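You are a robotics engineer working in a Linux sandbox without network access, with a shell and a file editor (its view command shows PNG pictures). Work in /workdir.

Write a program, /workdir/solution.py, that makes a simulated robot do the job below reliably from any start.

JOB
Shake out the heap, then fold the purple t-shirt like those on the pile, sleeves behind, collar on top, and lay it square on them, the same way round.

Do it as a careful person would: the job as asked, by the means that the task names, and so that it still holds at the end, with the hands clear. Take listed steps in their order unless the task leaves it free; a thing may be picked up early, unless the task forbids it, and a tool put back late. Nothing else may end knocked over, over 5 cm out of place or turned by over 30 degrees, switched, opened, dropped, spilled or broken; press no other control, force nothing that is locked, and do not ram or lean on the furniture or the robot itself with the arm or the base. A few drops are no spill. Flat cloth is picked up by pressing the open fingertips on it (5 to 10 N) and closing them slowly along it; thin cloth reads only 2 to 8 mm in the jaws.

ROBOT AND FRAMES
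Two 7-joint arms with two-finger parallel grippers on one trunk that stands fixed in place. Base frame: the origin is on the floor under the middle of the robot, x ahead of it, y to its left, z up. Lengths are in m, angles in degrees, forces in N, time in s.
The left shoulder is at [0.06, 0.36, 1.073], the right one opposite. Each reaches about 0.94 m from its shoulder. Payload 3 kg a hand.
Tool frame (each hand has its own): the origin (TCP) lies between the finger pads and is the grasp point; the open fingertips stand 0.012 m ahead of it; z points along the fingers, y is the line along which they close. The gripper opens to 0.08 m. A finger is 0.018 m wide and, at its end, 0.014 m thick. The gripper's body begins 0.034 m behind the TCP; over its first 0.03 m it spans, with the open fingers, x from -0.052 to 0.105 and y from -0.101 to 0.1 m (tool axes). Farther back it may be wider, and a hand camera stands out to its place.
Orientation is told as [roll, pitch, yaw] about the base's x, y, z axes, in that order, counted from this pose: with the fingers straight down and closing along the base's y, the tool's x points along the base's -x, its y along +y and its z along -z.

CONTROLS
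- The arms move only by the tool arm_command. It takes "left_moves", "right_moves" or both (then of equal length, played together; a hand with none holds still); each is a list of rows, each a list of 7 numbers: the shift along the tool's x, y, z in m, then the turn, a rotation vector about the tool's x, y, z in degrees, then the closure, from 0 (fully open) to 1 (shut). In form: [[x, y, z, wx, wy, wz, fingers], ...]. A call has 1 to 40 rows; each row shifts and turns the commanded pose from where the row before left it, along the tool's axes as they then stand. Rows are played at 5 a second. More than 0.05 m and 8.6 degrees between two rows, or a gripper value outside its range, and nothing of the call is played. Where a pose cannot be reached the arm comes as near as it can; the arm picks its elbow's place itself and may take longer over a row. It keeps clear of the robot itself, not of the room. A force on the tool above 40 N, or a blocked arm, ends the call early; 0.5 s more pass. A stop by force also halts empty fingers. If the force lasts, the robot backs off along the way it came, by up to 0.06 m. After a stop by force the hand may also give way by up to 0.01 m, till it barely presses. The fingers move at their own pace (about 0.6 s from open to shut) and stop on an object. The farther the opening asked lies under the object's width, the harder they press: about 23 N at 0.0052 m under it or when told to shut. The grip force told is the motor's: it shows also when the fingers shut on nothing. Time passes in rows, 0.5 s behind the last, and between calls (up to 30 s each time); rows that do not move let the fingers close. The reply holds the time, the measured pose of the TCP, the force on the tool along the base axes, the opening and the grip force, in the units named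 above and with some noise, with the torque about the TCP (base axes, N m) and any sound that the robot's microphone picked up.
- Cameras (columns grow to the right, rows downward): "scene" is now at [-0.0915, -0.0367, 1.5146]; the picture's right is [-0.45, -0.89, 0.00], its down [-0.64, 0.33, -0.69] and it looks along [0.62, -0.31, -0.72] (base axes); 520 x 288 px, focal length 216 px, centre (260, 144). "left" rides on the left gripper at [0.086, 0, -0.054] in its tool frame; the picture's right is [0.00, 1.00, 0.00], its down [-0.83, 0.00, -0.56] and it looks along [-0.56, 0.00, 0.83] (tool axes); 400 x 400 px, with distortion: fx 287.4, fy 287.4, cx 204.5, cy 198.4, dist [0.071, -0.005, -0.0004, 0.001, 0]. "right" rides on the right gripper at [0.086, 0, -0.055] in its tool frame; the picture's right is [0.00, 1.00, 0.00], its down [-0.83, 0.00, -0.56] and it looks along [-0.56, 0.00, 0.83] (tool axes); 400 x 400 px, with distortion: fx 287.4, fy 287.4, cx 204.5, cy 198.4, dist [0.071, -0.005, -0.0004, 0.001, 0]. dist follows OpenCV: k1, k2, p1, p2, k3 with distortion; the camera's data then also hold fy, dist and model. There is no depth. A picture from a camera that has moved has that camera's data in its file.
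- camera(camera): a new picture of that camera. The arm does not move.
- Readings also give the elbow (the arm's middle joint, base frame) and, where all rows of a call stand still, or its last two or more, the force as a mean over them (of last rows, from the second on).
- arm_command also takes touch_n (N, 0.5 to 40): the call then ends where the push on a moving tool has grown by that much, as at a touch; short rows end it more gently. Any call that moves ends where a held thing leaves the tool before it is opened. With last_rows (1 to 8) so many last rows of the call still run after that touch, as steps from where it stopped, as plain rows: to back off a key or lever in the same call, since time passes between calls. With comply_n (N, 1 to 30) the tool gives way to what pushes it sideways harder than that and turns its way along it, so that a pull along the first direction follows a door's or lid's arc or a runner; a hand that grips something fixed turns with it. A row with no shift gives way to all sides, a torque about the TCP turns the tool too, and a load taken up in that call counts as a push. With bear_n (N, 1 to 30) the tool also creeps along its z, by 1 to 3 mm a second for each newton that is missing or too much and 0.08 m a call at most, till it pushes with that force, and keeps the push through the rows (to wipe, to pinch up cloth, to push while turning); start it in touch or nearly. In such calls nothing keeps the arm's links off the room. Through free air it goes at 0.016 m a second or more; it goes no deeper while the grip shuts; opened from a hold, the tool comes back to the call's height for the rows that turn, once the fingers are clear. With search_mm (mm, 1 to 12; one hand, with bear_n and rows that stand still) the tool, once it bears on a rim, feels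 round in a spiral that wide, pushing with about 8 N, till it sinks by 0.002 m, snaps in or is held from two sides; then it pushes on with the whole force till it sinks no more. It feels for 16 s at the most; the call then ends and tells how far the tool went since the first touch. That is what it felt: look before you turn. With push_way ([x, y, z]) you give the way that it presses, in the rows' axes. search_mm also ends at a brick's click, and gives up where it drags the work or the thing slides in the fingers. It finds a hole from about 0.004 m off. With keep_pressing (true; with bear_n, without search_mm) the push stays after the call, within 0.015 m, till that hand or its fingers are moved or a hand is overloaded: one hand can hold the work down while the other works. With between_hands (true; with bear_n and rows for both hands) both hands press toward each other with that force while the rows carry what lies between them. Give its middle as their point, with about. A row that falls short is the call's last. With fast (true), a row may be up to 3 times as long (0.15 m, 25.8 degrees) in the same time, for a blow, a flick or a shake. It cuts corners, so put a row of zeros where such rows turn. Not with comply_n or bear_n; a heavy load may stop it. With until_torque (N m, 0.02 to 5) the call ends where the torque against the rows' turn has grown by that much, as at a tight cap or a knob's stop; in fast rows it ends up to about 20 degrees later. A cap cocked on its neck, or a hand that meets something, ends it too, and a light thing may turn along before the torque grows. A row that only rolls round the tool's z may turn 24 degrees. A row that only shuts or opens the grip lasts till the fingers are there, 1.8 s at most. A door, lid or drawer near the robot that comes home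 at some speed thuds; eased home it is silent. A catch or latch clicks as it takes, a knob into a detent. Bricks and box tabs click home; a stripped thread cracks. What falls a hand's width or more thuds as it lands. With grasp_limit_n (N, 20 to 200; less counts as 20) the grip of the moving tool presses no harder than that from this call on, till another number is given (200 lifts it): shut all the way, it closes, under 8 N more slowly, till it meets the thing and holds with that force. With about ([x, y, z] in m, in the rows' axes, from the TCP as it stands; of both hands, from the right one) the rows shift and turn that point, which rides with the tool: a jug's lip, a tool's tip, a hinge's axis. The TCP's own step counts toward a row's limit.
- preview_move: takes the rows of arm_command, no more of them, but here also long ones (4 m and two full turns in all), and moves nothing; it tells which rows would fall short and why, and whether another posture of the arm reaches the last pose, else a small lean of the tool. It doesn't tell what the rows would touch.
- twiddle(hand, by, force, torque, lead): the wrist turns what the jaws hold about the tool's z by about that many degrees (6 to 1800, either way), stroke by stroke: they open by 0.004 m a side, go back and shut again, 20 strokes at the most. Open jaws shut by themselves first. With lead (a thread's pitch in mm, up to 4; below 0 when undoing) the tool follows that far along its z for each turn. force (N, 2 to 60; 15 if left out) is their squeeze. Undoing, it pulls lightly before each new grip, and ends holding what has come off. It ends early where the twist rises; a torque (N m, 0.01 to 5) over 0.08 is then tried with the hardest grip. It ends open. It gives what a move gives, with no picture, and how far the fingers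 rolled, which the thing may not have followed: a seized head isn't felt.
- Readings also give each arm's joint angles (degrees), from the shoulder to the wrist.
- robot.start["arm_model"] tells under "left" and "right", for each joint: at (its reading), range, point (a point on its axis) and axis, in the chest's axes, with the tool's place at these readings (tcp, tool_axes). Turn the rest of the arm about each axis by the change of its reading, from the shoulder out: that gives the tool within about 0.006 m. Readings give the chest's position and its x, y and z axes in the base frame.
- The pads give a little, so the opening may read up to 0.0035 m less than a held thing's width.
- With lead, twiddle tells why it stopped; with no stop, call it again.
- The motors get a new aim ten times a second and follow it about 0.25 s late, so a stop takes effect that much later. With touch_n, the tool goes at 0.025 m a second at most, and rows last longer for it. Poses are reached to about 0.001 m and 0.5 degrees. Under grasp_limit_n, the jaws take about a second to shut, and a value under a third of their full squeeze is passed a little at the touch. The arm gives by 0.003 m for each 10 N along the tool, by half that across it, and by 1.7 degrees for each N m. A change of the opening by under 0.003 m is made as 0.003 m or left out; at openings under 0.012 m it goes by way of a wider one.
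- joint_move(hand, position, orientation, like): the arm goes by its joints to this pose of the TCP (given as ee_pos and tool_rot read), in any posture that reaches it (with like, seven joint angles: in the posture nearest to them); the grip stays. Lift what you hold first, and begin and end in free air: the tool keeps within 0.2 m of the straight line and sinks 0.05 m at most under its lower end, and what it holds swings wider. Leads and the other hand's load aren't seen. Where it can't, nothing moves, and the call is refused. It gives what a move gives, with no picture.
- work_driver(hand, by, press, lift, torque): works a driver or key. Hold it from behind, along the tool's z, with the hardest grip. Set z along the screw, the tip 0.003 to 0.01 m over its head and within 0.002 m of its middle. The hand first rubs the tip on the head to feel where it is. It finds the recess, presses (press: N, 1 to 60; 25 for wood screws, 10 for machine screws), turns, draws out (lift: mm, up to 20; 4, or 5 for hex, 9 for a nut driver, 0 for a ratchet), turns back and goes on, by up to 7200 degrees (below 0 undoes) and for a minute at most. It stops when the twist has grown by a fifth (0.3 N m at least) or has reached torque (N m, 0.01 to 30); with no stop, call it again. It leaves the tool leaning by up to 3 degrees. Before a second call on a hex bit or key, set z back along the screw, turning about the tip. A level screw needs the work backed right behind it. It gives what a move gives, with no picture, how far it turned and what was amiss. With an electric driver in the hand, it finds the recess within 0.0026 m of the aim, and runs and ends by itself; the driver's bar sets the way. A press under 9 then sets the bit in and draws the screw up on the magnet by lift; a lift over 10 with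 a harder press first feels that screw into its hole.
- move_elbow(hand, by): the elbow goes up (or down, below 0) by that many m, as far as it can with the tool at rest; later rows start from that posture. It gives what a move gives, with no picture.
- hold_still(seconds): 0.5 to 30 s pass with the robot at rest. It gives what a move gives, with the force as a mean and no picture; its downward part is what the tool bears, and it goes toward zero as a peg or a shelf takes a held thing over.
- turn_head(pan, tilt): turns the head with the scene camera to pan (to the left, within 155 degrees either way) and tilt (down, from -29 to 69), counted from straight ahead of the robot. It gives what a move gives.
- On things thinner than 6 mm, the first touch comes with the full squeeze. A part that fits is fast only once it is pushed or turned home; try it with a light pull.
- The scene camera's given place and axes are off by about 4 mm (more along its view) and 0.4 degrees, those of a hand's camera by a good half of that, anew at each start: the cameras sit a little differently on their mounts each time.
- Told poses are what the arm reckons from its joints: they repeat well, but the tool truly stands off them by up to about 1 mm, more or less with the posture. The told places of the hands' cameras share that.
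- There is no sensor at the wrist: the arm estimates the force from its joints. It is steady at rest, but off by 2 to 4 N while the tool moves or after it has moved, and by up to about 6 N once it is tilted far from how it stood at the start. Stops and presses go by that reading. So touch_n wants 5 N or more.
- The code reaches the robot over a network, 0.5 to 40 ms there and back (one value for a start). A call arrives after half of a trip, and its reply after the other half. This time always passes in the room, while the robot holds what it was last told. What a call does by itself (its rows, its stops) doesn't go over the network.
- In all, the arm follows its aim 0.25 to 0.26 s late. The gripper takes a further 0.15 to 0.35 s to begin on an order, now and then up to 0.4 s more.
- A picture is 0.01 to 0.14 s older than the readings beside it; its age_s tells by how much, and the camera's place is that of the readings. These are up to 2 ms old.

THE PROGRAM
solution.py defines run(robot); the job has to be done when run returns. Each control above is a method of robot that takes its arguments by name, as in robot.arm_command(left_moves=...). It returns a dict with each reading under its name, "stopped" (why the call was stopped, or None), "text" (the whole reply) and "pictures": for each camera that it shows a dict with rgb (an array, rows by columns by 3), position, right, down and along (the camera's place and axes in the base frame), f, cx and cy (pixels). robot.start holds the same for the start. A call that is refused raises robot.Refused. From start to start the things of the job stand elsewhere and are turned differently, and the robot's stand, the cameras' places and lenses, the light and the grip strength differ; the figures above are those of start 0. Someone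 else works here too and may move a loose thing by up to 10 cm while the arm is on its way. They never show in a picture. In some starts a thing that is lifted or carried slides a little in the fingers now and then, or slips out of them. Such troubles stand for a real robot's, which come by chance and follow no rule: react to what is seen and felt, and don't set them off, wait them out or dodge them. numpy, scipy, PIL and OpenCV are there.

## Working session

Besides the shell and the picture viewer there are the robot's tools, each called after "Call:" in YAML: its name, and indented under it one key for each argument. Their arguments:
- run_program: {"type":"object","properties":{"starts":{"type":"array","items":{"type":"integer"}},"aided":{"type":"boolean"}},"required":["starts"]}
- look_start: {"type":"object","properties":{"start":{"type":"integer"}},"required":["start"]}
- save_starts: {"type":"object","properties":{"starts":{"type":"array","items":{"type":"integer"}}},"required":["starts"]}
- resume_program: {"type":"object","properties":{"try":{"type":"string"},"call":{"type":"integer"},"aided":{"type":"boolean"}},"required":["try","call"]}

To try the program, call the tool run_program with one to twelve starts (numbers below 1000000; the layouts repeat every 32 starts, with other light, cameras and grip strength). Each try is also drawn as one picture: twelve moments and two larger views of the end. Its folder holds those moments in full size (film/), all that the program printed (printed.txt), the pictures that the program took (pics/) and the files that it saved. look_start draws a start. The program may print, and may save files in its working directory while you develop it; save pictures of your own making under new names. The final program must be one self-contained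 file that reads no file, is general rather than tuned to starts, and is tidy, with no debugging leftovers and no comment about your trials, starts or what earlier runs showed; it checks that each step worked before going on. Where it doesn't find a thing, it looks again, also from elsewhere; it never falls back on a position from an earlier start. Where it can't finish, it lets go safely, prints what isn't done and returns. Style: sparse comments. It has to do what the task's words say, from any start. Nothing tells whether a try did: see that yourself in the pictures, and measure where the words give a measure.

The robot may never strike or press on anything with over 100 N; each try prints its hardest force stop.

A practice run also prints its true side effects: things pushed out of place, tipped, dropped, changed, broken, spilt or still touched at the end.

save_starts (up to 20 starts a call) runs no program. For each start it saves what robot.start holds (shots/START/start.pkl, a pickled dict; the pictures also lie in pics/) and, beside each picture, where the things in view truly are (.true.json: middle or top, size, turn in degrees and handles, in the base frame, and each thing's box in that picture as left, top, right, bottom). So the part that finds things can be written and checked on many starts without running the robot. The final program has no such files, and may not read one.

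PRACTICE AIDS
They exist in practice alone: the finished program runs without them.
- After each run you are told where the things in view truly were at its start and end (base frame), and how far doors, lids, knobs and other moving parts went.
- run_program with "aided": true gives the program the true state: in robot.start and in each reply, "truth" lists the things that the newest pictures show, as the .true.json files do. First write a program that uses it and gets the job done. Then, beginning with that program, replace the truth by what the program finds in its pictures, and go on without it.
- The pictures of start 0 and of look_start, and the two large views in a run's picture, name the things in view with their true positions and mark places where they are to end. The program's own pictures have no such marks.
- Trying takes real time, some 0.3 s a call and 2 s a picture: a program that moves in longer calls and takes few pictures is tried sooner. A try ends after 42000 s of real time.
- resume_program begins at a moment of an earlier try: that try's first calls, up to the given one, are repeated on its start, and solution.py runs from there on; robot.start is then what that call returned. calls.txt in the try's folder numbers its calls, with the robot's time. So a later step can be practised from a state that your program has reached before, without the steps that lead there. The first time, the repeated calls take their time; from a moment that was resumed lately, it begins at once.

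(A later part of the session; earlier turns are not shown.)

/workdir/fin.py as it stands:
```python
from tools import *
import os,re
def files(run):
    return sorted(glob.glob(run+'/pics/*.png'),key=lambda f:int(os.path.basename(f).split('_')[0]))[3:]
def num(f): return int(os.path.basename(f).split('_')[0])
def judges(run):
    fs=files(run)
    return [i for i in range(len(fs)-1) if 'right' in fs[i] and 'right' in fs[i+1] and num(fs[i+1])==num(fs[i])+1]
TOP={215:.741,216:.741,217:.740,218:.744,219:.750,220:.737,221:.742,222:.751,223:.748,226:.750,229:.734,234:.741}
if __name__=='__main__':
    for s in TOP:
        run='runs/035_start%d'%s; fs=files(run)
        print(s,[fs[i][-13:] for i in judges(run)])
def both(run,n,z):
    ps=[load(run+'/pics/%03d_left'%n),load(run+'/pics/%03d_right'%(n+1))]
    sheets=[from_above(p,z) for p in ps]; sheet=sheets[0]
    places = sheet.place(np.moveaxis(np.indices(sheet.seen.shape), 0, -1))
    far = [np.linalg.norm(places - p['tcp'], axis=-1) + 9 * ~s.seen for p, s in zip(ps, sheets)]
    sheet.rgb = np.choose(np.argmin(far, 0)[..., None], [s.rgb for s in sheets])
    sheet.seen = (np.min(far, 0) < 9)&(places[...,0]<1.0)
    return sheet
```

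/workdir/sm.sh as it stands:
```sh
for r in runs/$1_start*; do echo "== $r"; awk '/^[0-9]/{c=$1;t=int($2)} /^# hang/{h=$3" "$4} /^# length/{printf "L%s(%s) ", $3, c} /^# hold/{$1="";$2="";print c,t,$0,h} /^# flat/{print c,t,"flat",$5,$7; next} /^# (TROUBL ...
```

```bash
cd /workdir && bash sm.sh 036 | awk '/start218/,/start220/' | cut -c1-140; grep -n "take_shoulder" -A2 runs/036_start218/trace.txt | cut -c1-170 | sed -n 1,90p
```

```text
== runs/036_start218
L0.444(17) L0.748(24) 32 71   [twist,twist] 0.6961 0.0273
L0.732(40) 50 106   [far cuff,hem] 0.7732 0.0161
60 123   [cuff,cuff] 0.702 0.0169
70 142   [hem,far cuff] 0.7676 0.011
80 161   [hem,shoulder] 0.62 0.0209
85 172 flat [0.0025,0.0106,0.042] 0
96 194 flat [0.0032,0.0217,0.0281] 1346
108 217 flat [0.0038,0.0166,0.0205] 0
116 234 # box ([0.6076,-0.2562],1.9) [0.2699,0.6809]
128 259 # box ([0.602,-0.176],0.0) [0.284,0.312]
138 275 # TROUBLE the packet has a pleat
L0.41(146) L0.734(153) 166 323   [far cuff,hem] 0.783 0.0224
176 342   [cuff,cuff] 0.7051 0.0146
186 359   [hem,far cuff] 0.7728 0.0191
190 367 # TROUBLE the shirt is not in view
L0.282(200) L0.73(207) 217 423   [twist,twist] 0.6939 0.02
224 438 # TROUBLE stopped in row 9 (right hand): the force on the tool passed its limit at 356 N (the readings are from 
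L0.78(226) 234 455   [far cuff,hem] 0.7135 0.0245
247 480   [cuff,cuff] 0.6205 0.0247
259 500   [hem,far cuff] 0.7666 0.0245
263 509 # TROUBLE the shirt is not in view
L0.534(279) L0.674(287) 297 576   [side,far cuff] 0.7246 0.0235
309 594   [cuff,cuff] 0.7091 0.0228
319 611   [hem,far cuff] 0.7638 0.0059
329 629   [hem,shoulder] 0.62 0.0217
335 641 flat [0.0033,0.0121,0.0319] 0
347 663 flat [0.0032,0.0175,0.0231] 900
362 691 flat [0.0055,0.0156,0.0183] 0
370 707 # box ([0.6051,-0.2563],2.8) [0.2809,0.6798]
380 725 # box ([0.622,-0.18],0.0) [0.3,0.324]
390 742 # box ([0.6175,0.0621],5.6) [0.2937,0.1978]
390 742 # berth ([0.6298,-0.0378],4.3) 8 ([0.615,-0.2386],86.3)
420 811 # box ([0.6177,0.0619],5.7) [0.2935,0.1992]
428 830 # judge [0.0107,-0.0026,0.0042,0.0126] 0.0178 1.428 0.0118
428 830 # TROUBLE the shirt does not lie neatly on the pile
== runs/036_start220
189:71 146.3 take_shoulder<open_out<make_strip 11:07:15 
190-    l [0.4356,0.204,0.9153] [-0,-0,-58] F [0.4,-1.3,1.5] w 0.0041 31.4 e [0.09,0.34,1.4] q [13,-8,10,155,3,33,-37]
191-    r [0.4673,-0.5587,0.9163] [-0,-0,62] F [-0.2,1.3,-0.1] w 0.0038 31.4 e [0.13,-0.39,1.39] q [-12,-1,-14,146,0,35,-89]
192:72 147.9 release<watch<take_shoulder 11:07:57 
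193-    l [0.436,0.2042,0.9156] [-0,-0,-58] F [-0.2,-0.6,1] w 0.0041 31.2 e [0.09,0.34,1.4] q [13,-8,10,154,3,33,-37]
194-    r [0.4681,-0.5591,0.9564] [0,-0,62] F [-0.9,0.6,0] w 0.04 0.0 e [0.1,-0.39,1.4] q [-13,-6,-14,144,-2,42,-87]
195:73 150.2 watch<take_shoulder<open_out 11:08:48 
196-    l [0.4356,0.2046,0.9157] [-0,-0,-58] F [-0.2,-0.2,-0.2] w 0.0041 31.0 e [0.09,0.34,1.4] q [13,-8,10,155,3,33,-38]
197-    r [0.6863,-0.2528,1.044] [-0,12,10] F [-1.3,-0.8,-0.4] w 0.0799 0.1 e [0.26,-0.33,1.33] q [7,24,3,87,-2,81,1]
--
199:75 154.0 pinch<take_shoulder<open_out 11:10:14 
200-    l [0.4357,0.2046,0.9157] [-0,-0,-58] F [0,-0.2,0.1] w 0.0041 31.8 e [0.09,0.34,1.4] q [13,-8,10,155,3,33,-38]
201-    r [0.689,-0.2558,0.7646] [0,-0,115] F [-0.9,1.1,-0.4] w 0.0489 0.0 e [0.34,-0.36,1.25] q [-4,43,13,105,-16,34,-96]
--
205:77 160.8 spread<take_shoulder<open_out 11:12:08 
206-    l [0.5392,0.1366,1.485] [0,-25,-58] F [-1.3,-2.8,-2.8] w 0.0041 31.5 e [0.13,0.34,1.39] q [16,-2,3,64,16,98,-34]
207-    r [0.5639,-0.4394,1.483] [-5,-26,65] F [-0.6,2.1,-1.2] w 0.0049 4.0 e [0.15,-0.39,1.39] q [-24,3,4,57,27,110,-72]
208:78 160.8 look<spread<take_shoulder ['scene']
209-# spread 0.58 0.072 2.432
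210:79 161.9 spread<take_shoulder<open_out 11:12:23 
211-    l [0.5374,0.1604,1.486] [0,-25,-58] F [-0.7,-5.4,-2.5] w 0.0041 30.9 e [0.12,0.34,1.39] q [14,-3,2,66,16,98,-37]
212-    r [0.5642,-0.4596,1.486] [-8,-27,66] F [0.5,2.6,-0.2] w 0.0049 4.1 e [0.15,-0.4,1.39] q [-26,3,3,57,28,109,-75]
213:80 161.9 look<spread<take_shoulder ['scene']
214-# spread 0.62 0.01 3.97
215-# hang 0.62 0.0209 [hem,shoulder]
--
496:187 363.6 take_shoulder<open_out<make_strip 12:14:13 
497-    l [0.4348,0.2019,0.9159] [-0,-0,-58] F [0.3,-0.4,0.4] w 0.0041 30.8 e [0.09,0.34,1.4] q [16,-8,7,154,3,34,-37]
498-    r [0.4698,-0.5694,0.9156] [-0,0,63] F [-0.7,1.3,-0.3] w 0.0041 24.8 e [0.13,-0.4,1.39] q [26,-0,-53,145,-0,34,-90]
499:188 365.1 release<watch<take_shoulder 12:14:36 
500-    l [0.435,0.2024,0.9159] [-0,-0,-58] F [-0.4,0.8,0.7] w 0.0041 31.2 e [0.09,0.34,1.4] q [16,-8,7,154,3,34,-37]
501-    r [0.4699,-0.5691,0.9562] [-0,0,63] F [-0.5,0.8,-0.6] w 0.0402 0.0 e [0.09,-0.42,1.39] q [28,-9,-55,143,-11,42,-82]
502:189 367.4 watch<take_shoulder<open_out 12:15:07 
503-    l [0.435,0.2024,0.9156] [-0,-0,-58] F [-0.2,-0.7,-0.4] w 0.0038 30.8 e [0.09,0.34,1.4] q [16,-8,7,154,2,34,-37]
504-    r [0.6874,-0.2538,1.047] [0,12,10] F [-0.7,0.8,0.2] w 0.0799 0.1 e [0.25,-0.27,1.32] q [38,29,-37,86,15,83,-10]
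--
719:260 505.6 take_shoulder<open_out<make_strip 12:42:46 
720-    l [0.4346,0.2055,0.9162] [0,-0,-57] F [-0.5,-1.1,0.5] w 0.003 13.3 e [0.09,0.33,1.4] q [6,-9,17,155,5,34,-38]
721-    r [0.4678,-0.5614,0.9165] [0,0,62] F [-0.1,1.4,0.5] w 0.0038 29.0 e [0.13,-0.4,1.39] q [4,-1,-30,146,-1,35,-88]
--
723:261 507.1 release<watch<take_shoulder 12:43:01 
724-    l [0.4347,0.2056,0.9162] [0,-0,-57] F [-1.1,-0.9,1.3] w 0.003 13.8 e [0.09,0.33,1.4] q [6,-9,17,155,5,34,-38]
725-    r [0.4676,-0.5616,0.9564] [0,0,62] F [-0.4,1.5,-1.1] w 0.0397 0.1 e [0.1,-0.4,1.4] q [3,-7,-30,144,-5,42,-85]
--
727:262 509.4 watch<take_shoulder<open_out 12:43:23 
728-    l [0.4346,0.2056,0.9158] [0,-0,-57] F [-1.1,-0.5,0.6] w 0.003 13.5 e [0.09,0.33,1.4] q [6,-9,17,155,5,33,-38]
729-    r [0.6867,-0.2531,1.044] [0,12,10] F [-1.6,1.4,-1.1] w 0.0799 0.1 e [0.26,-0.3,1.33] q [23,25,-17,87,6,81,-4]
--
920:320 615.1 take_shoulder<open_out<make_strip 13:02:43 
921-    l [0.4369,0.2024,0.9149] [-0,-0,-58] F [0,-2,1.9] w 0.0024 20.2 e [0.1,0.35,1.4] q [26,-8,-4,154,-0,33,-35]
922-    r [0.4697,-0.5555,0.9161] [-0,-0,62] F [-0.1,2,-0.3] w 0.0038 30.1 e [0.13,-0.4,1.39] q [34,-2,-60,146,-2,35,-86]
--
924:321 616.7 release<watch<take_shoulder 13:02:59 
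925-    l [0.4368,0.2023,0.9155] [0,-0,-58] F [-0.4,-0.3,1] w 0.0024 19.3 e [0.1,0.35,1.4] q [26,-8,-4,154,-0,33,-35]
926-    r [0.4698,-0.556,0.9563] [-0,-0,62] F [-0.8,-0.4,-0.6] w 0.04 0.0 e [0.08,-0.43,1.39] q [34,-12,-60,144,-15,42,-77]
--
928:322 618.4 watch<take_shoulder<open_out 13:03:11 
929-    l [0.4364,0.2022,0.9152] [0,-0,-58] F [-1.1,0.4,0.1] w 0.0024 20.0 e [0.1,0.35,1.4] q [26,-8,-4,154,-0,33,-35]
930-    r [0.6855,-0.2479,1.043] [0,12,10] F [-1.5,0.5,-0.7] w 0.0799 0.2 e [0.25,-0.25,1.31] q [43,30,-42,86,19,83,-12]
--
933:324 621.5 pinch<take_shoulder<open_out 13:03:34 
934-    l [0.4364,0.2024,0.9153] [0,-0,-58] F [-1.2,-0.2,0.7] w 0.0024 19.7 e [0.1,0.35,1.4] q [26,-8,-4,154,-0,33,-35]
935-    r [0.7167,-0.2518,0.7647] [-0,-0,115] F [-0.5,1,0.4] w 0.0502 0.0 e [0.33,-0.26,1.23] q [24,48,-16,98,19,37,-117]
--
941:326 628.3 spread<take_shoulder<open_out 13:04:44 
942-    l [0.5392,0.1395,1.486] [-0,-25,-58] F [-0.4,-3.4,-1.4] w 0.0024 19.7 e [0.13,0.34,1.39] q [28,-2,-9,64,15,98,-34]
943-    r [0.5627,-0.4389,1.483] [-5,-26,65] F [0.4,1.8,-0.8] w 0.0038 7.9 e [0.15,-0.39,1.39] q [13,3,-36,57,30,111,-74]
--
945:327 628.3 look<spread<take_shoulder ['scene']
946-# spread 0.58 0.074 2.58
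947:328 629.4 spread<take_shoulder<open_out 13:04:52 
948-    l [0.5381,0.1597,1.485] [-0,-25,-58] F [0.3,-4.9,-1.4] w 0.0024 20.0 e [0.12,0.35,1.39] q [27,-3,-10,66,16,98,-36]
949-    r [0.5643,-0.4598,1.486] [-8,-27,66] F [-0.1,2.2,-0.6] w 0.0038 8.5 e [0.16,-0.39,1.38] q [11,4,-38,56,31,110,-77]
--
951:329 629.4 look<spread<take_shoulder ['scene']
952-# spread 0.62 0.012 3.555
953-# hang 0.62 0.0217 [hem,shoulder]
```

```bash
cd /workdir && ls runs/036_start218/pics | grep png | tr '\n' ' '; ls runs/036_start218/film; grep -n "look<" runs/036_start218/trace.txt | awk '{print NR-1": "$0}' | cut -c1-90 | sed -n '45,95p'; cat mont.py
```

```text
000_left.png 000_right.png 000_scene.png 002_left.png 007_right.png 012_right.png 014_left.png 015_right.png 021_scene.png 025_right.png 031_scene.png 033_left.png 039_scene.png 041_scene.png 046_right.png 052_scene.png 054_left.png 060_scene.png 062_scene.png 064_scene.png 069_right.png 074_scene.png 076_scene.png 081_left.png 086_scene.png 088_scene.png 093_right.png 098_scene.png 100_scene.png 105_left.png 106_right.png 111_scene.png 113_scene.png 118_left.png 119_right.png 125_scene.png 127_scene.png 131_left.png 132_right.png 141_left.png 142_right.png 143_scene.png 148_scene.png 154_left.png 155_right.png 159_scene.png 161_scene.png 164_left.png 165_right.png 168_left.png 169_right.png 174_scene.png 177_right.png 182_scene.png 184_left.png 189_scene.png 191_scene.png 193_scene.png 195_scene.png 199_right.png 204_scene.png 206_scene.png 210_left.png 214_scene.png 216_scene.png 220_right.png 226_left.png 227_right.png 231_scene.png 234_right.png 238_scene.png 240_left.png 244_scene.png 246_scene.png 248_scene.png 252_right.png 257_scene.png 259_left.png 263_scene.png 265_scene.png 270_right.png 274_scene.png 276_scene.png 278_scene.png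 282_left.png 286_scene.png 288_scene.png 290_scene.png 294_right.png 299_left.png 300_right.png 305_left.png 306_right.png 311_scene.png 314_right.png 319_scene.png 321_left.png 325_scene.png 327_scene.png 329_scene.png 333_left.png 337_scene.png 339_scene.png 341_scene.png 345_left.png 349_scene.png 351_scene.png 355_right.png 359_scene.png 361_scene.png 366_left.png 367_right.png 372_scene.png 374_scene.png 378_left.png 379_right.png 387_scene.png 389_scene.png 393_left.png 394_right.png 401_left.png 402_right.png 403_scene.png 407_scene.png 411_left.png 412_right.png 416_scene.png 418_scene.png 421_left.png 422_right.png 425_right.png 431_right.png 437_right.png 443_right.png 446_right.png 449_right.png 452_left.png 453_right.png 461_right.png 462_right.png 464_right.png 468_right.png 471_right.png 476_right.png 480_right.png 00_0s.png
01_122s.png
02_206s.png
03_322s.png
04_423s.png
05_500s.png
06_562s.png
07_594s.png
08_654s.png
09_736s.png
10_777s.png
11_878s.png
44: 364:137 275.8 look<view<overview ['left']
45: 365:138 275.8 look<view<overview ['right']
46: 374:141 278.7 look<view<overview ['left']
47: 375:142 278.7 look<view<overview ['right']
48: 385:146 289.2 look<shake<hang_by_tails ['scene']
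49: 393:149 295.9 look<view<take_tail ['right']
50: 403:153 306.3 look<shake<hang_by_tails ['scene']
51: 408:155 309.5 look<view<take_tail ['left']
52: 421:160 319.8 look<spread<hang_by_tails ['scene']
53: 426:162 320.9 look<spread<hang_by_tails ['scene']
54: 431:164 322.1 look<spread<hang_by_tails ['scene']
55: 436:166 323.2 look<spread<hang_by_tails ['scene']
56: 449:170 331.6 look<view<watch ['right']
57: 459:174 341.2 look<spread<take_corner ['scene']
58: 464:176 342.3 look<spread<take_corner ['scene']
59: 477:180 348.9 look<view<watch ['left']
60: 487:184 358.3 look<spread<take_corner ['scene']
61: 492:186 359.5 look<spread<take_corner ['scene']
62: 505:190 367.4 look<view<watch ['right']
63: 520:195 379.3 look<view<overview ['left']
64: 521:196 379.3 look<view<overview ['right']
65: 531:200 389.7 look<shake<hang_by_tails ['scene']
66: 539:203 396.6 look<view<take_tail ['right']
67: 549:207 408.8 look<shake<hang_by_tails ['scene']
68: 554:209 412.1 look<view<take_tail ['left']
69: 564:213 420.9 look<spread<hang_by_tails ['scene']
70: 569:215 422.1 look<spread<hang_by_tails ['scene']
71: 574:217 423.2 look<spread<hang_by_tails ['scene']
72: 587:221 430.9 look<view<watch ['right']
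73: 603:226 442.7 look<shake<hang_by_tails ['scene']
74: 609:228 445.9 look<view<take_tail ['left']
75: 622:232 454.7 look<spread<hang_by_tails ['scene']
76: 628:234 455.9 look<spread<hang_by_tails ['scene']
77: 649:239 468.4 look<view<watch ['right']
78: 662:243 478.0 look<spread<take_corner ['scene']
79: 668:245 479.1 look<spread<take_corner ['scene']
80: 674:247 480.3 look<spread<take_corner ['scene']
81: 690:251 487.6 look<view<watch ['left']
82: 703:255 497.7 look<spread<take_corner ['scene']
83: 709:257 499.6 look<spread<take_corner ['scene']
84: 715:259 500.8 look<spread<take_corner ['scene']
85: 731:263 509.4 look<view<watch ['right']
86: 750:268 522.3 look<view<overview ['left']
87: 751:269 522.3 look<view<overview ['right']
88: 764:273 528.8 look<view<overview ['left']
89: 765:274 528.8 look<view<overview ['right']
90: 782:279 543.9 look<shake<hang_by_tails ['scene']
91: 792:282 550.9 look<view<take_tail ['right']
92: 809:287 562.2 look<shake<hang_by_tails ['scene']
93: 815:289 565.5 look<view<take_tail ['left']
94: 828:293 574.1 look<spread<hang_by_tails ['scene']
import sys,cv2,numpy as np
def mont(fs,out,cols,scale=1.0):
    ims=[cv2.imread(f) if isinstance(f,str) else f for f in fs]
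    ims=[cv2.resize(i,None,fx=scale,fy=scale,interpolation=cv2.INTER_CUBIC if scale>1 else cv2.INTER_AREA) for i in ims]
    h=max(i.shape[0] for i in ims);w=max(i.shape[1] for i in ims)
    rows=(len(ims)+cols-1)//cols
    M=np.zeros((rows*h,cols*w,3),np.uint8)
    for k,i in enumerate(ims):
        M[k//cols*h:k//cols*h+i.shape[0],k%cols*w:k%cols*w+i.shape[1]]=i
        if isinstance(fs[k],str): cv2.putText(M,fs[k][-24:-4],(k%cols*w+3,k//cols*h+12),0,0.4,(0,0,255),1)
    cv2.imwrite(out,M)
if __name__=='__main__':
    mont(sys.argv[4:],sys.argv[1],int(sys.argv[2]),float(sys.argv[3]))
```

```bash
cd /workdir && P=runs/036_start218/pics; python3 mont.py pics/m.png 3 1.0 $P/216_scene.png $P/220_right.png $P/226_left.png $P/290_scene.png $P/294_right.png $P/299_left.png $P/248_scene.png $P/252_right.png $P/257_scene.png
```

```text
(no output)
```

View /workdir/pics/m.png

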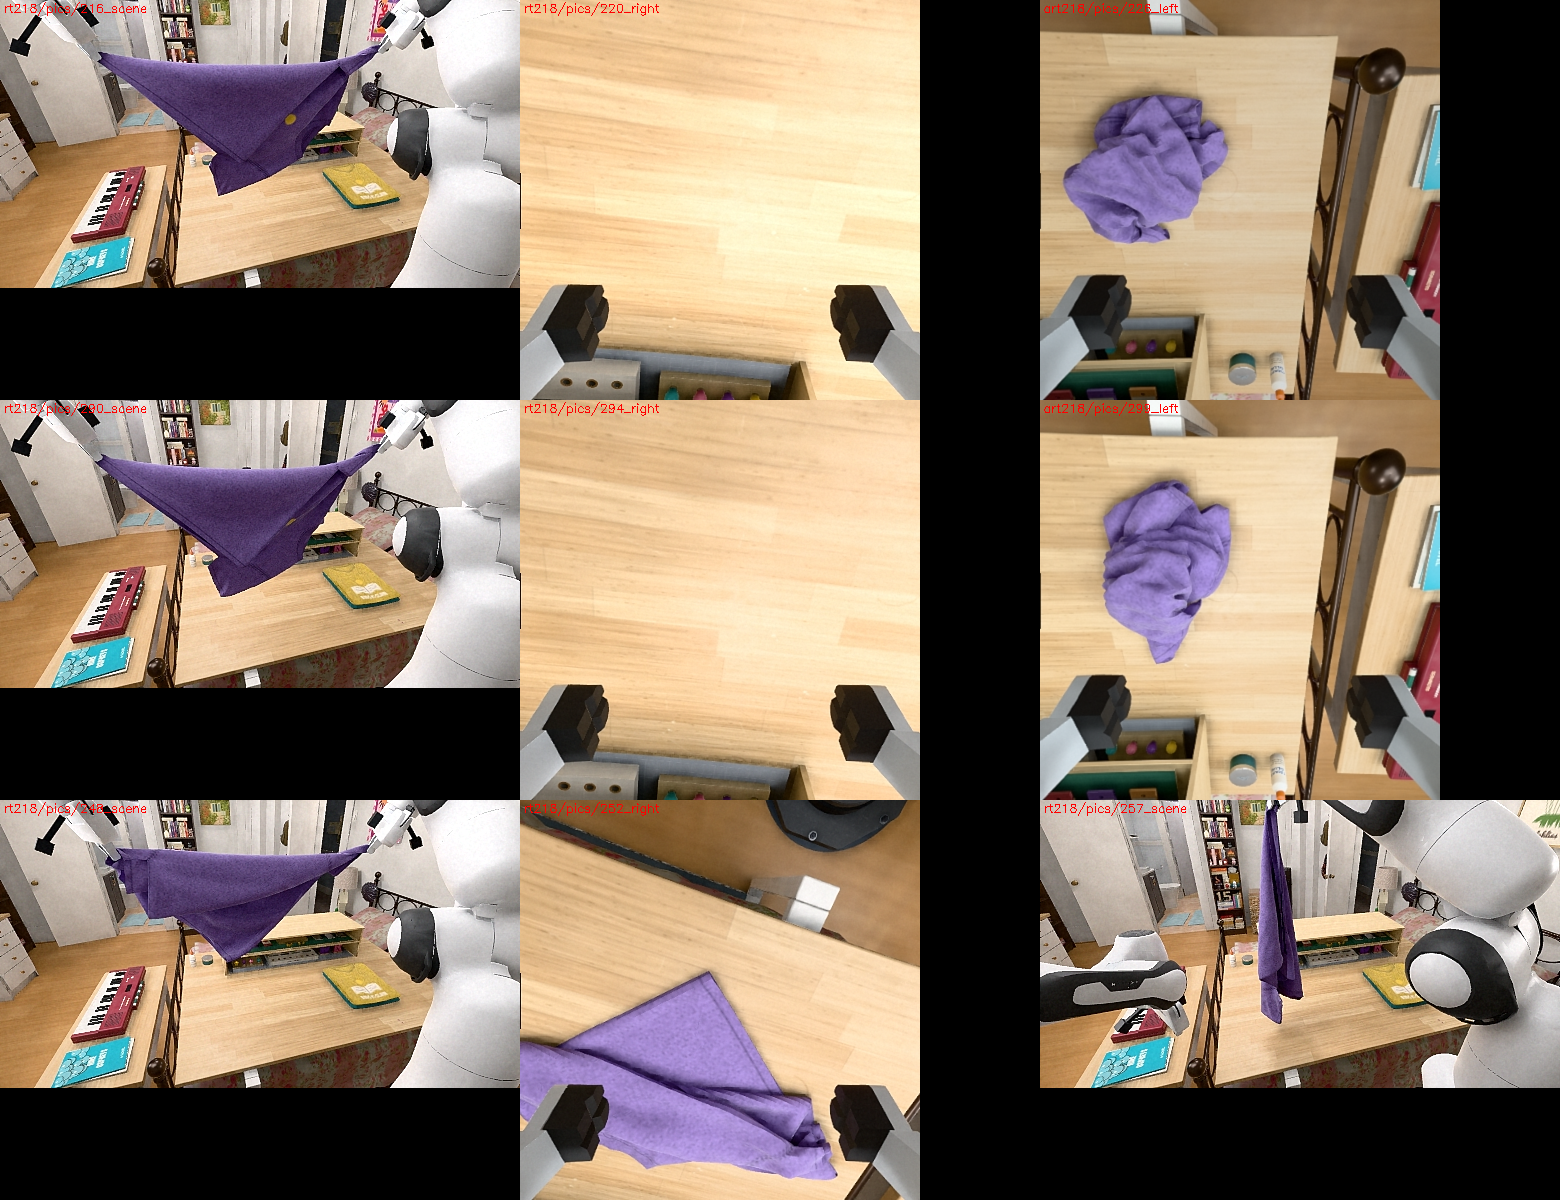

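```bash
cd /workdir && python3 db.py 033 035 036 | cut -c1-170
```

```text
033_start192 138 [[3.9, 3.9, 3.9], [3.5, 3.5, 3.5]] [0,-18,-69] [-1,-31,62] [-0,2,62]
033_start196 155 [[3.9, 3.9, 3.9], [2.9, 2.7, 2.7]] [0,-18,-60] [-5,-37,73] [0,2,70]
033_start198 156 [[4.0, 4.0, 4.0], [2.9, 2.9, 2.9]] [-0,-18,-66] [-0,-30,64] [0,2,64]
033_start200 135 [[3.8, 3.8, 3.8], [6.0, 5.3, 5.3]] [-0,-18,-60] [0,-30,70] [-0,2,70]
033_start203 114 [[4.6, 4.3, 4.4], [3.2, 3.2, 3.2]] [-0,-18,-64] [-4,-36,68] [0,2,66]
033_start205 159 [[4.3, 3.9, 3.9], [2.7, 2.7, 2.7]] [-0,-18,-58] [0,-30,72] [-0,2,72]
033_start207 102 [[6.2, 4.3, 4.3], [3.5, 3.5, 3.5]] [0,-18,-68] [-0,-30,62] [0,2,62]
033_start208 129 [[3.6, 3.4, 3.6], [4.4, 4.2, 4.0]] [0,-17,-67] [-4,-36,65] [0,2,63]
033_start209 94 [[5.2, 4.3, 4.3], [3.8, 3.5, 3.5]] [0,-18,-67] [-0,-30,63] [-0,1,63]
033_start210 173 [[3.5, 3.5, 3.5], [2.9, 2.8, 2.8]] [0,-18,-68] [0,-30,62] [0,1,62]
033_start213 157 [[4.2, 3.9, 3.9], [2.3, 2.1, 2.1]] [-0,-18,-63] [-0,-30,67] [0,2,67]
033_start214 134 [[4.1, 3.8, 3.8], [3.5, 3.5, 3.5]] [-0,-18,-69] [-0,-30,62] [0,2,61]Traceback (most recent call last):
  File "/workdir/db.py", line 6, in <module>
    L=open(run+'/trace.txt').read().split('\n'); S=states(run)
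      ~~~~^^^^^^^^^^^^^^^^^^
FileNotFoundError: [Errno 2] No such file or directory: 'runs/035_start215/trace.txt'
```

View /workdir/pics/m.png

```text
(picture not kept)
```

```bash
cd /workdir && python3 db.py 033 036 | cut -c1-170 | tail -18; diff <(sed -n '/def take_end/,/def see_doubled/p' dev_033/job.py) <(sed -n '/def take_end/,/def see_doubled/p' dev/job.py)
```

```text
033_start213 157 [[4.2, 3.9, 3.9], [2.3, 2.1, 2.1]] [-0,-18,-63] [-0,-30,67] [0,2,67]
033_start214 134 [[4.1, 3.8, 3.8], [3.5, 3.5, 3.5]] [-0,-18,-69] [-0,-30,62] [0,2,61]
036_start10 132 [[2.8, 2.8, 2.8], [4.7, 4.0, 4.0]] [-0,-18,-66] [-2,-33,65] [0,1,64]
036_start146 117 [[3.5, 3.5, 3.5], [5.9, 4.3, 4.3]] [0,-18,-67] [0,-30,63] [-0,1,63]
036_start146 224 [[3.9, 3.9, 3.9], [3.5, 3.5, 3.5]] [0,-18,-69] [-1,-30,62] [0,2,61]
036_start146 482 [[5.1, 5.1, 5.1], [6.6, 6.2, 6.2]] [-0,-18,-69] [-0,-30,61] [-0,2,61]
036_start215 151 [[6.5, 6.1, 6.1], [4.1, 2.0, 2.0]] [-0,-18,-60] [0,-30,70] [-0,2,70]
036_start218 133 [[4.9, 4.6, 4.6], [4.3, 4.1, 4.1]] [-0,-18,-60] [0,-30,70] [-0,1,70]
036_start218 385 [[4.9, 4.6, 4.6], [6.7, 4.6, 4.3]] [0,-18,-58] [-1,-32,72] [0,2,72]
036_start220 169 [[3.5, 3.2, 3.2], [3.0, 3.0, 3.0]] [-0,-18,-71] [-7,-42,64] [0,2,59]
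036_start226 145 [[4.9, 4.9, 4.9], [4.3, 4.1, 4.1]] [-0,-18,-62] [-0,-30,68] [0,2,68]
036_start226 278 [[3.5, 3.2, 3.2], [3.5, 3.5, 3.5]] [0,-18,-64] [-0,-30,67] [0,2,66]
036_start229 133 [[3.7, 3.6, 3.6], [2.8, 2.6, 2.6]] [-0,-18,-65] [-1,-32,65] [-0,2,65]
036_start235 120 [[3.7, 3.3, 3.3], [3.0, 2.6, 2.6]] [0,-18,-65] [-4,-37,68] [-0,2,65]
036_start236 97 [[4.2, 4.2, 4.2], [3.5, 3.5, 3.5]] [0,-18,-56] [-0,-30,74] [0,2,74]
036_start237 115 [[3.2, 3.2, 3.2], [3.5, 3.5, 3.5]] [0,-18,-57] [-0,-30,72] [-0,2,73]
036_start238 111 [[3.7, 3.7, 3.7], [3.7, 3.7, 3.7]] [0,-18,-55] [0,-30,75] [0,2,75]
036_start41 138 [[3.5, 3.5, 3.5], [4.3, 4.3, 4.3]] [-0,-18,-65] [-0,-30,65] [-0,2,65]
4c4,7
<         corners = np.array([inner[np.argmax(inner @ [-SIDE[h], end] - (inner[:, 1] > limit))] for h in HANDS]) + shift
---
>         outward = inner @ [[-1, 1], [end, end]]
>         near, far = inner[outward.argmax(0), 0]
>         barred = (inner[:, 1] > limit) | (inner[:, 0] < near - 0.004) | (inner[:, 0] > far + 0.004)
>         corners = inner[(outward - barred[:, None]).argmax(0)] + shift
42a46
>         arc = ((0.39, 0.275, 0, 1), (0.26, 0.18, -0.5, 1), (0.13, 0.095, -1, 1), (0.02, 0.04, -1, 0.4))
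44c48
<                     for back, height, mirror, wide in ((0.39, 0.275, 0, 1), (0.26, 0.18, -0.5, 1), (0.13, 0.095, -1, 1), (0.028, 0.04, -1, 0.4))])
---
>                     for back, height, mirror, wide in arc])
51c55,56
<         fold, held = self.take_end(sheet, self.measure(sheet, [0.28, 0.33], 0.04), -1, 0.011)
---
>         # The fingers keep off the fold itself: held shut, it would land hooked back.
>         fold, held = self.take_end(sheet, self.measure(sheet, [0.28, 0.33], 0.04), -1, 0.011, [0, 0.012])
```

View /workdir/pics/m.png

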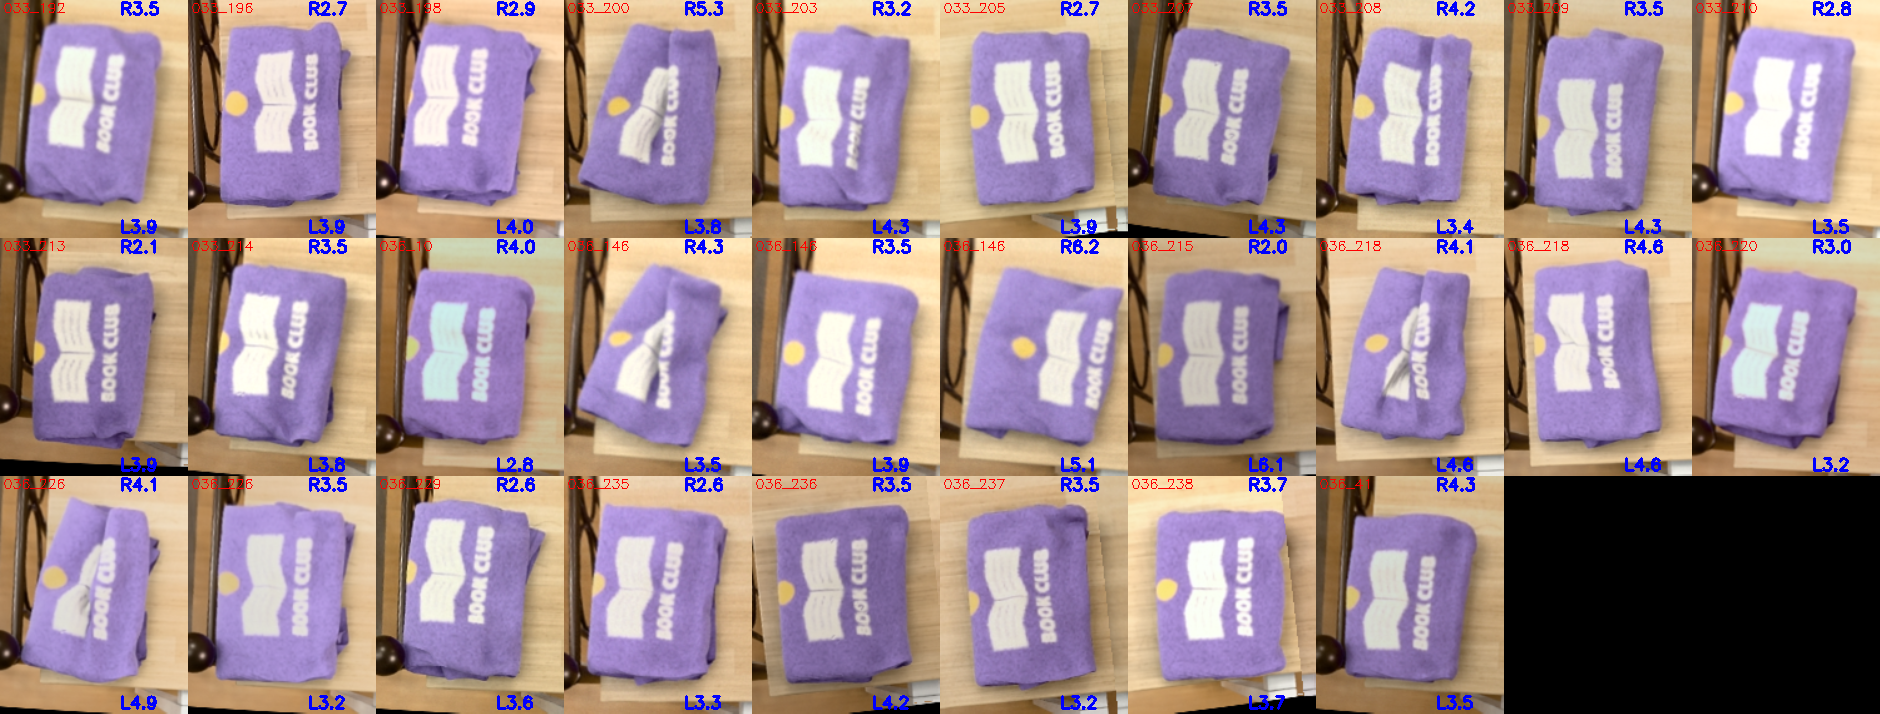

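```bash
cd /workdir; for r in runs/03[0-36]_start*; do awk -v r=${r:5} '/^# box/{n=split($NF,a,/[\[\],]/); if(a[3]>0.28&&a[3]<0.4)p=a[2]"x"a[3]; if(a[3]<0.26)d=a[2]"x"a[3]} /^# roll/{ro=$3" "$4" "$5} /^# berth/{sk=$4} /^# slid/{s=$3} /^# judge/{print r,p,d,"sk",sk,"roll",ro,"slid",s,$3,$4; s=""}' $r/trace.txt; done
```

```text
032_start161 0.28x0.344 0.2758x0.199 sk 0 roll -0.058 0.348 [[-0.1074,-0],[0.1146,0]] slid  [-0.006,-0.011,0.012,0.018] [0.004,-0.012,0.02,0.026]
032_start162 0.2888x0.3415 0.3x0.1891 sk 7 roll -0.0373 0.3377 [[-0.1052,0.0072],[0.12,-0.0072]] slid  [-0.0185,-0.0125,0.0111,-0.0134] [-0.0157,-0.0145,0.0325,-0.0118]
032_start163 0.2824x0.3189 0.2954x0.1988 sk 0 roll -0.0589 0.3483 [[-0.1201,0.0006],[0.1145,-0.0006]] slid  [0.0134,0.0075,-0.0022,-0.0029] [0.0181,0.0043,0.0065,0.0075]
032_start165 0.2825x0.3174 0.2831x0.1884 sk 10 roll -0.068 0.3409 [[-0.1372,-0.0053],[0.0976,0.0053]] slid  [0.0081,-0.0044,0.003,-0.0012] [0.0183,-0.0019,0.0186,0.0023]
032_start167 0.28x0.334 0.277x0.1812 sk 1 roll -0.055 0.3491 [[-0.1081,-0.0005],[0.1139,0.0005]] slid  [-0.0065,-0.0024,0.003,0.0098] [-0.0043,-0.0012,0.007,0.0122]
032_start169 0.2851x0.3408 0.2809x0.2022 sk 0 roll -0.0626 0.3491 [[-0.1119,0.0006],[0.1101,-0.0006]] slid  [-0.011,-0.001,0.0083,0.0151] [-0.0063,0.0008,0.0163,0.0181]
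032_start170 0.2758x0.3268 0.2786x0.1977 sk 4 roll -0.052 0.346 [[-0.1186,-0.002],[0.1034,0.002]] slid  [-0.0028,-0.0254,0.0041,0.0008] [0.0003,-0.0332,0.0093,0.0057]
032_start172 0.2725x0.3273 0.2798x0.1977 sk 6 roll -0.0476 0.3486 [[-0.1092,-0.0002],[0.1128,0.0002]] slid  [0.0057,-0.0048,0.0007,0.0038] [0.0131,-0.0083,0.0065,0.0129]
032_start174 0.284x0.3173 0.277x0.1943 sk 6 roll -0.0586 0.3429 [[-0.111,-0.0052],[0.111,0.0052]] slid  [-0.0007,0.0035,0.0097,0.0074] [0.0149,0.0053,0.0173,0.0129]
032_start179 0.2822x0.32 0.274x0.198 sk 1 roll -0.046 0.35 [[-0.1079,-0],[0.1141,0]] slid  [-0.007,-0.006,0.017,0.005] [0.007,-0.003,0.027,0.015]
032_start180 0.282x0.3335 0.2803x0.1862 sk 0 roll -0.0315 0.3289 [[-0.1052,0.0079],[0.1168,-0.0079]] slid  [-0.002,0.0012,-0.0024,-0.0134] [0.0036,-0.0025,0.004,-0.0115]
033_start192 0.282x0.3363 0.2852x0.1994 sk 0 roll -0.0627 0.3453 [[-0.107,-0.0001],[0.119,0.0001]] slid  [0.0099,0.0037,-0.0038,0.0131] 0.008
033_start196 0.29x0.348 0.3003x0.1982 sk 5 roll -0.052 0.337 [[-0.112,0.004],[0.123,-0.004]] slid  [0.0025,-0.0062,0.0053,-0.0072] 0.0037
033_start198 0.2884x0.3321 0.2844x0.2075 sk 0 roll -0.0841 0.3453 [[-0.1236,0.0001],[0.1131,-0.0001]] slid  [-0.0037,0.0095,0.0145,0.0092] 0.0102
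033_start200 0.28x0.34 0.2833x0.2081 sk 1 roll -0.0649 0.346 [[-0.1138,-0.0007],[0.1177,0.0007]] slid  [-0.0098,0.0043,0.0127,0.0177] 0.0068
033_start203 0.2945x0.3306 0.2961x0.1986 sk 0 roll -0.0652 0.3457 [[-0.104,-0],[0.12,0]] slid  [0.0052,-0.005,0.0007,0.0044] 0.009
033_start205 0.2739x0.3227 0.2739x0.192 sk 6 roll -0.0476 0.3461 [[-0.1117,-0.0005],[0.1103,0.0005]] slid  [-0.0009,0.011,-0.0061,-0.0106] 0.0124
033_start207 0.2767x0.3319 0.2768x0.1972 sk 3 roll -0.0669 0.3459 [[-0.1119,-0.0005],[0.1101,0.0005]] slid  [0.001,0.0018,-0.0061,0.0079] 0.0051
033_start208 0.2727x0.3462 0.2823x0.1861 sk 0 roll -0.047 0.3425 [[-0.1191,-0.0043],[0.1029,0.0043]] slid  [0.0004,-0.0058,0.0027,-0.0049] 0.0124
033_start209 0.2953x0.3188 0.2972x0.1845 sk 7 roll -0.064 0.342 [[-0.1182,-0.005],[0.1068,0.005]] slid  [0.0002,-0.0131,0.004,0.0024] 0.0089
033_start210 0.2786x0.3179 0.2789x0.2 sk 0 roll -0.0514 0.3465 [[-0.1094,-0.0005],[0.1126,0.0005]] slid  [-0.0066,-0.0078,-0.0008,0.005] 0.0097
033_start213 0.284x0.314 0.2843x0.186 sk 0 roll -0.0565 0.3436 [[-0.1086,-0.003],[0.1134,0.003]] slid  [-0.007,0.001,-0.001,-0.006] 0.009
033_start214 0.2831x0.3355 0.2823x0.1957 sk 0 roll -0.0618 0.3457 [[-0.1116,0.0003],[0.1113,-0.0003]] slid  [0.0038,0.0078,0.0007,0.0053] 0.0086
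036_start10 0.2785x0.322 0.2717x0.1953 sk 0 roll -0.0615 0.0478 0.346 slid [0.001,0,0,0] [-0.0031,0.0033,-0.0029,0.0073] 0.0084
036_start146 0.269x0.312 0.2626x0.2112 sk 2 roll -0.0532 0.039 0.3499 slid [0.0304,0,0,0.0602] [-0.0458,0.0445,0.0351,-0.0558] 0.014
036_start146 0.2772x0.3145 0.2706x0.2091 sk 8 roll -0.0064 -0.0187 0.3294 slid [0.0054,0,0.0099,0.0259] [0.0015,0.0346,-0.0054,-0.0504] 0.0051
036_start215 0.272x0.332 0.2778x0.2008 sk 2 roll -0.064 0.04 0.348 slid [0,0,0,0] [-0.0057,0.0139,-0.003,-0.005] 0.0078
036_start218 0.3x0.324 0.2935x0.1992 sk 8 roll -0.0652 0.0499 0.3458 slid [0,0,0,0] [0.0107,-0.0026,0.0042,0.0126] 0.0178
036_start220 0.2718x0.3291 0.2787x0.1993 sk 0 roll -0.0716 0.0572 0.3443 slid [0.0019,0,0,0.0037] [-0.0155,0.0032,0.0051,0.0063] 0.0033
036_start226 0.2896x0.3473 0.2876x0.2215 sk 5 roll -0.0667 0.0479 0.3465 slid [0,0,0,0] [-0.0028,-0.002,0.0062,0.0081] 0.0044
036_start229 0.2785x0.3367 0.2851x0.2117 sk 0 roll -0.0802 0.0548 0.3445 slid [0.0001,0,0,0] [-0.0004,0.0041,0.0038,0.0033] 0.0073
036_start235 0.2821x0.3331 0.2837x0.2065 sk 0 roll -0.0751 0.0555 0.3442 slid [0.0051,0,0,0] [-0.0071,-0.0019,-0.0024,0.0041] 0.0097
036_start236 0.2708x0.3136 0.281x0.2106 sk 5 roll -0.0675 0.051 0.3465 slid [0,0,0,0] [-0.0089,0.0132,0.0028,0.0038] 0.0095
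036_start237 0.2816x0.3402 0.2925x0.1954 sk 8 roll -0.0672 0.0505 0.3459 slid [0,0,0,0] [0.0058,-0.0062,-0.0002,0.011] 0.0045
036_start238 0.2813x0.3399 0.27x0.206 sk 1 roll -0.052 0.038 0.3486 slid [0,0,0,0] [-0.0017,0.0091,-0.0004,-0.0037] 0.0084
036_start41 0.2703x0.3344 0.2676x0.2013 sk 0 roll -0.0632 0.046 0.3471 slid [0.0009,0,0,0] [-0.0135,0.004,0.006,0.0093] 0.0047
```

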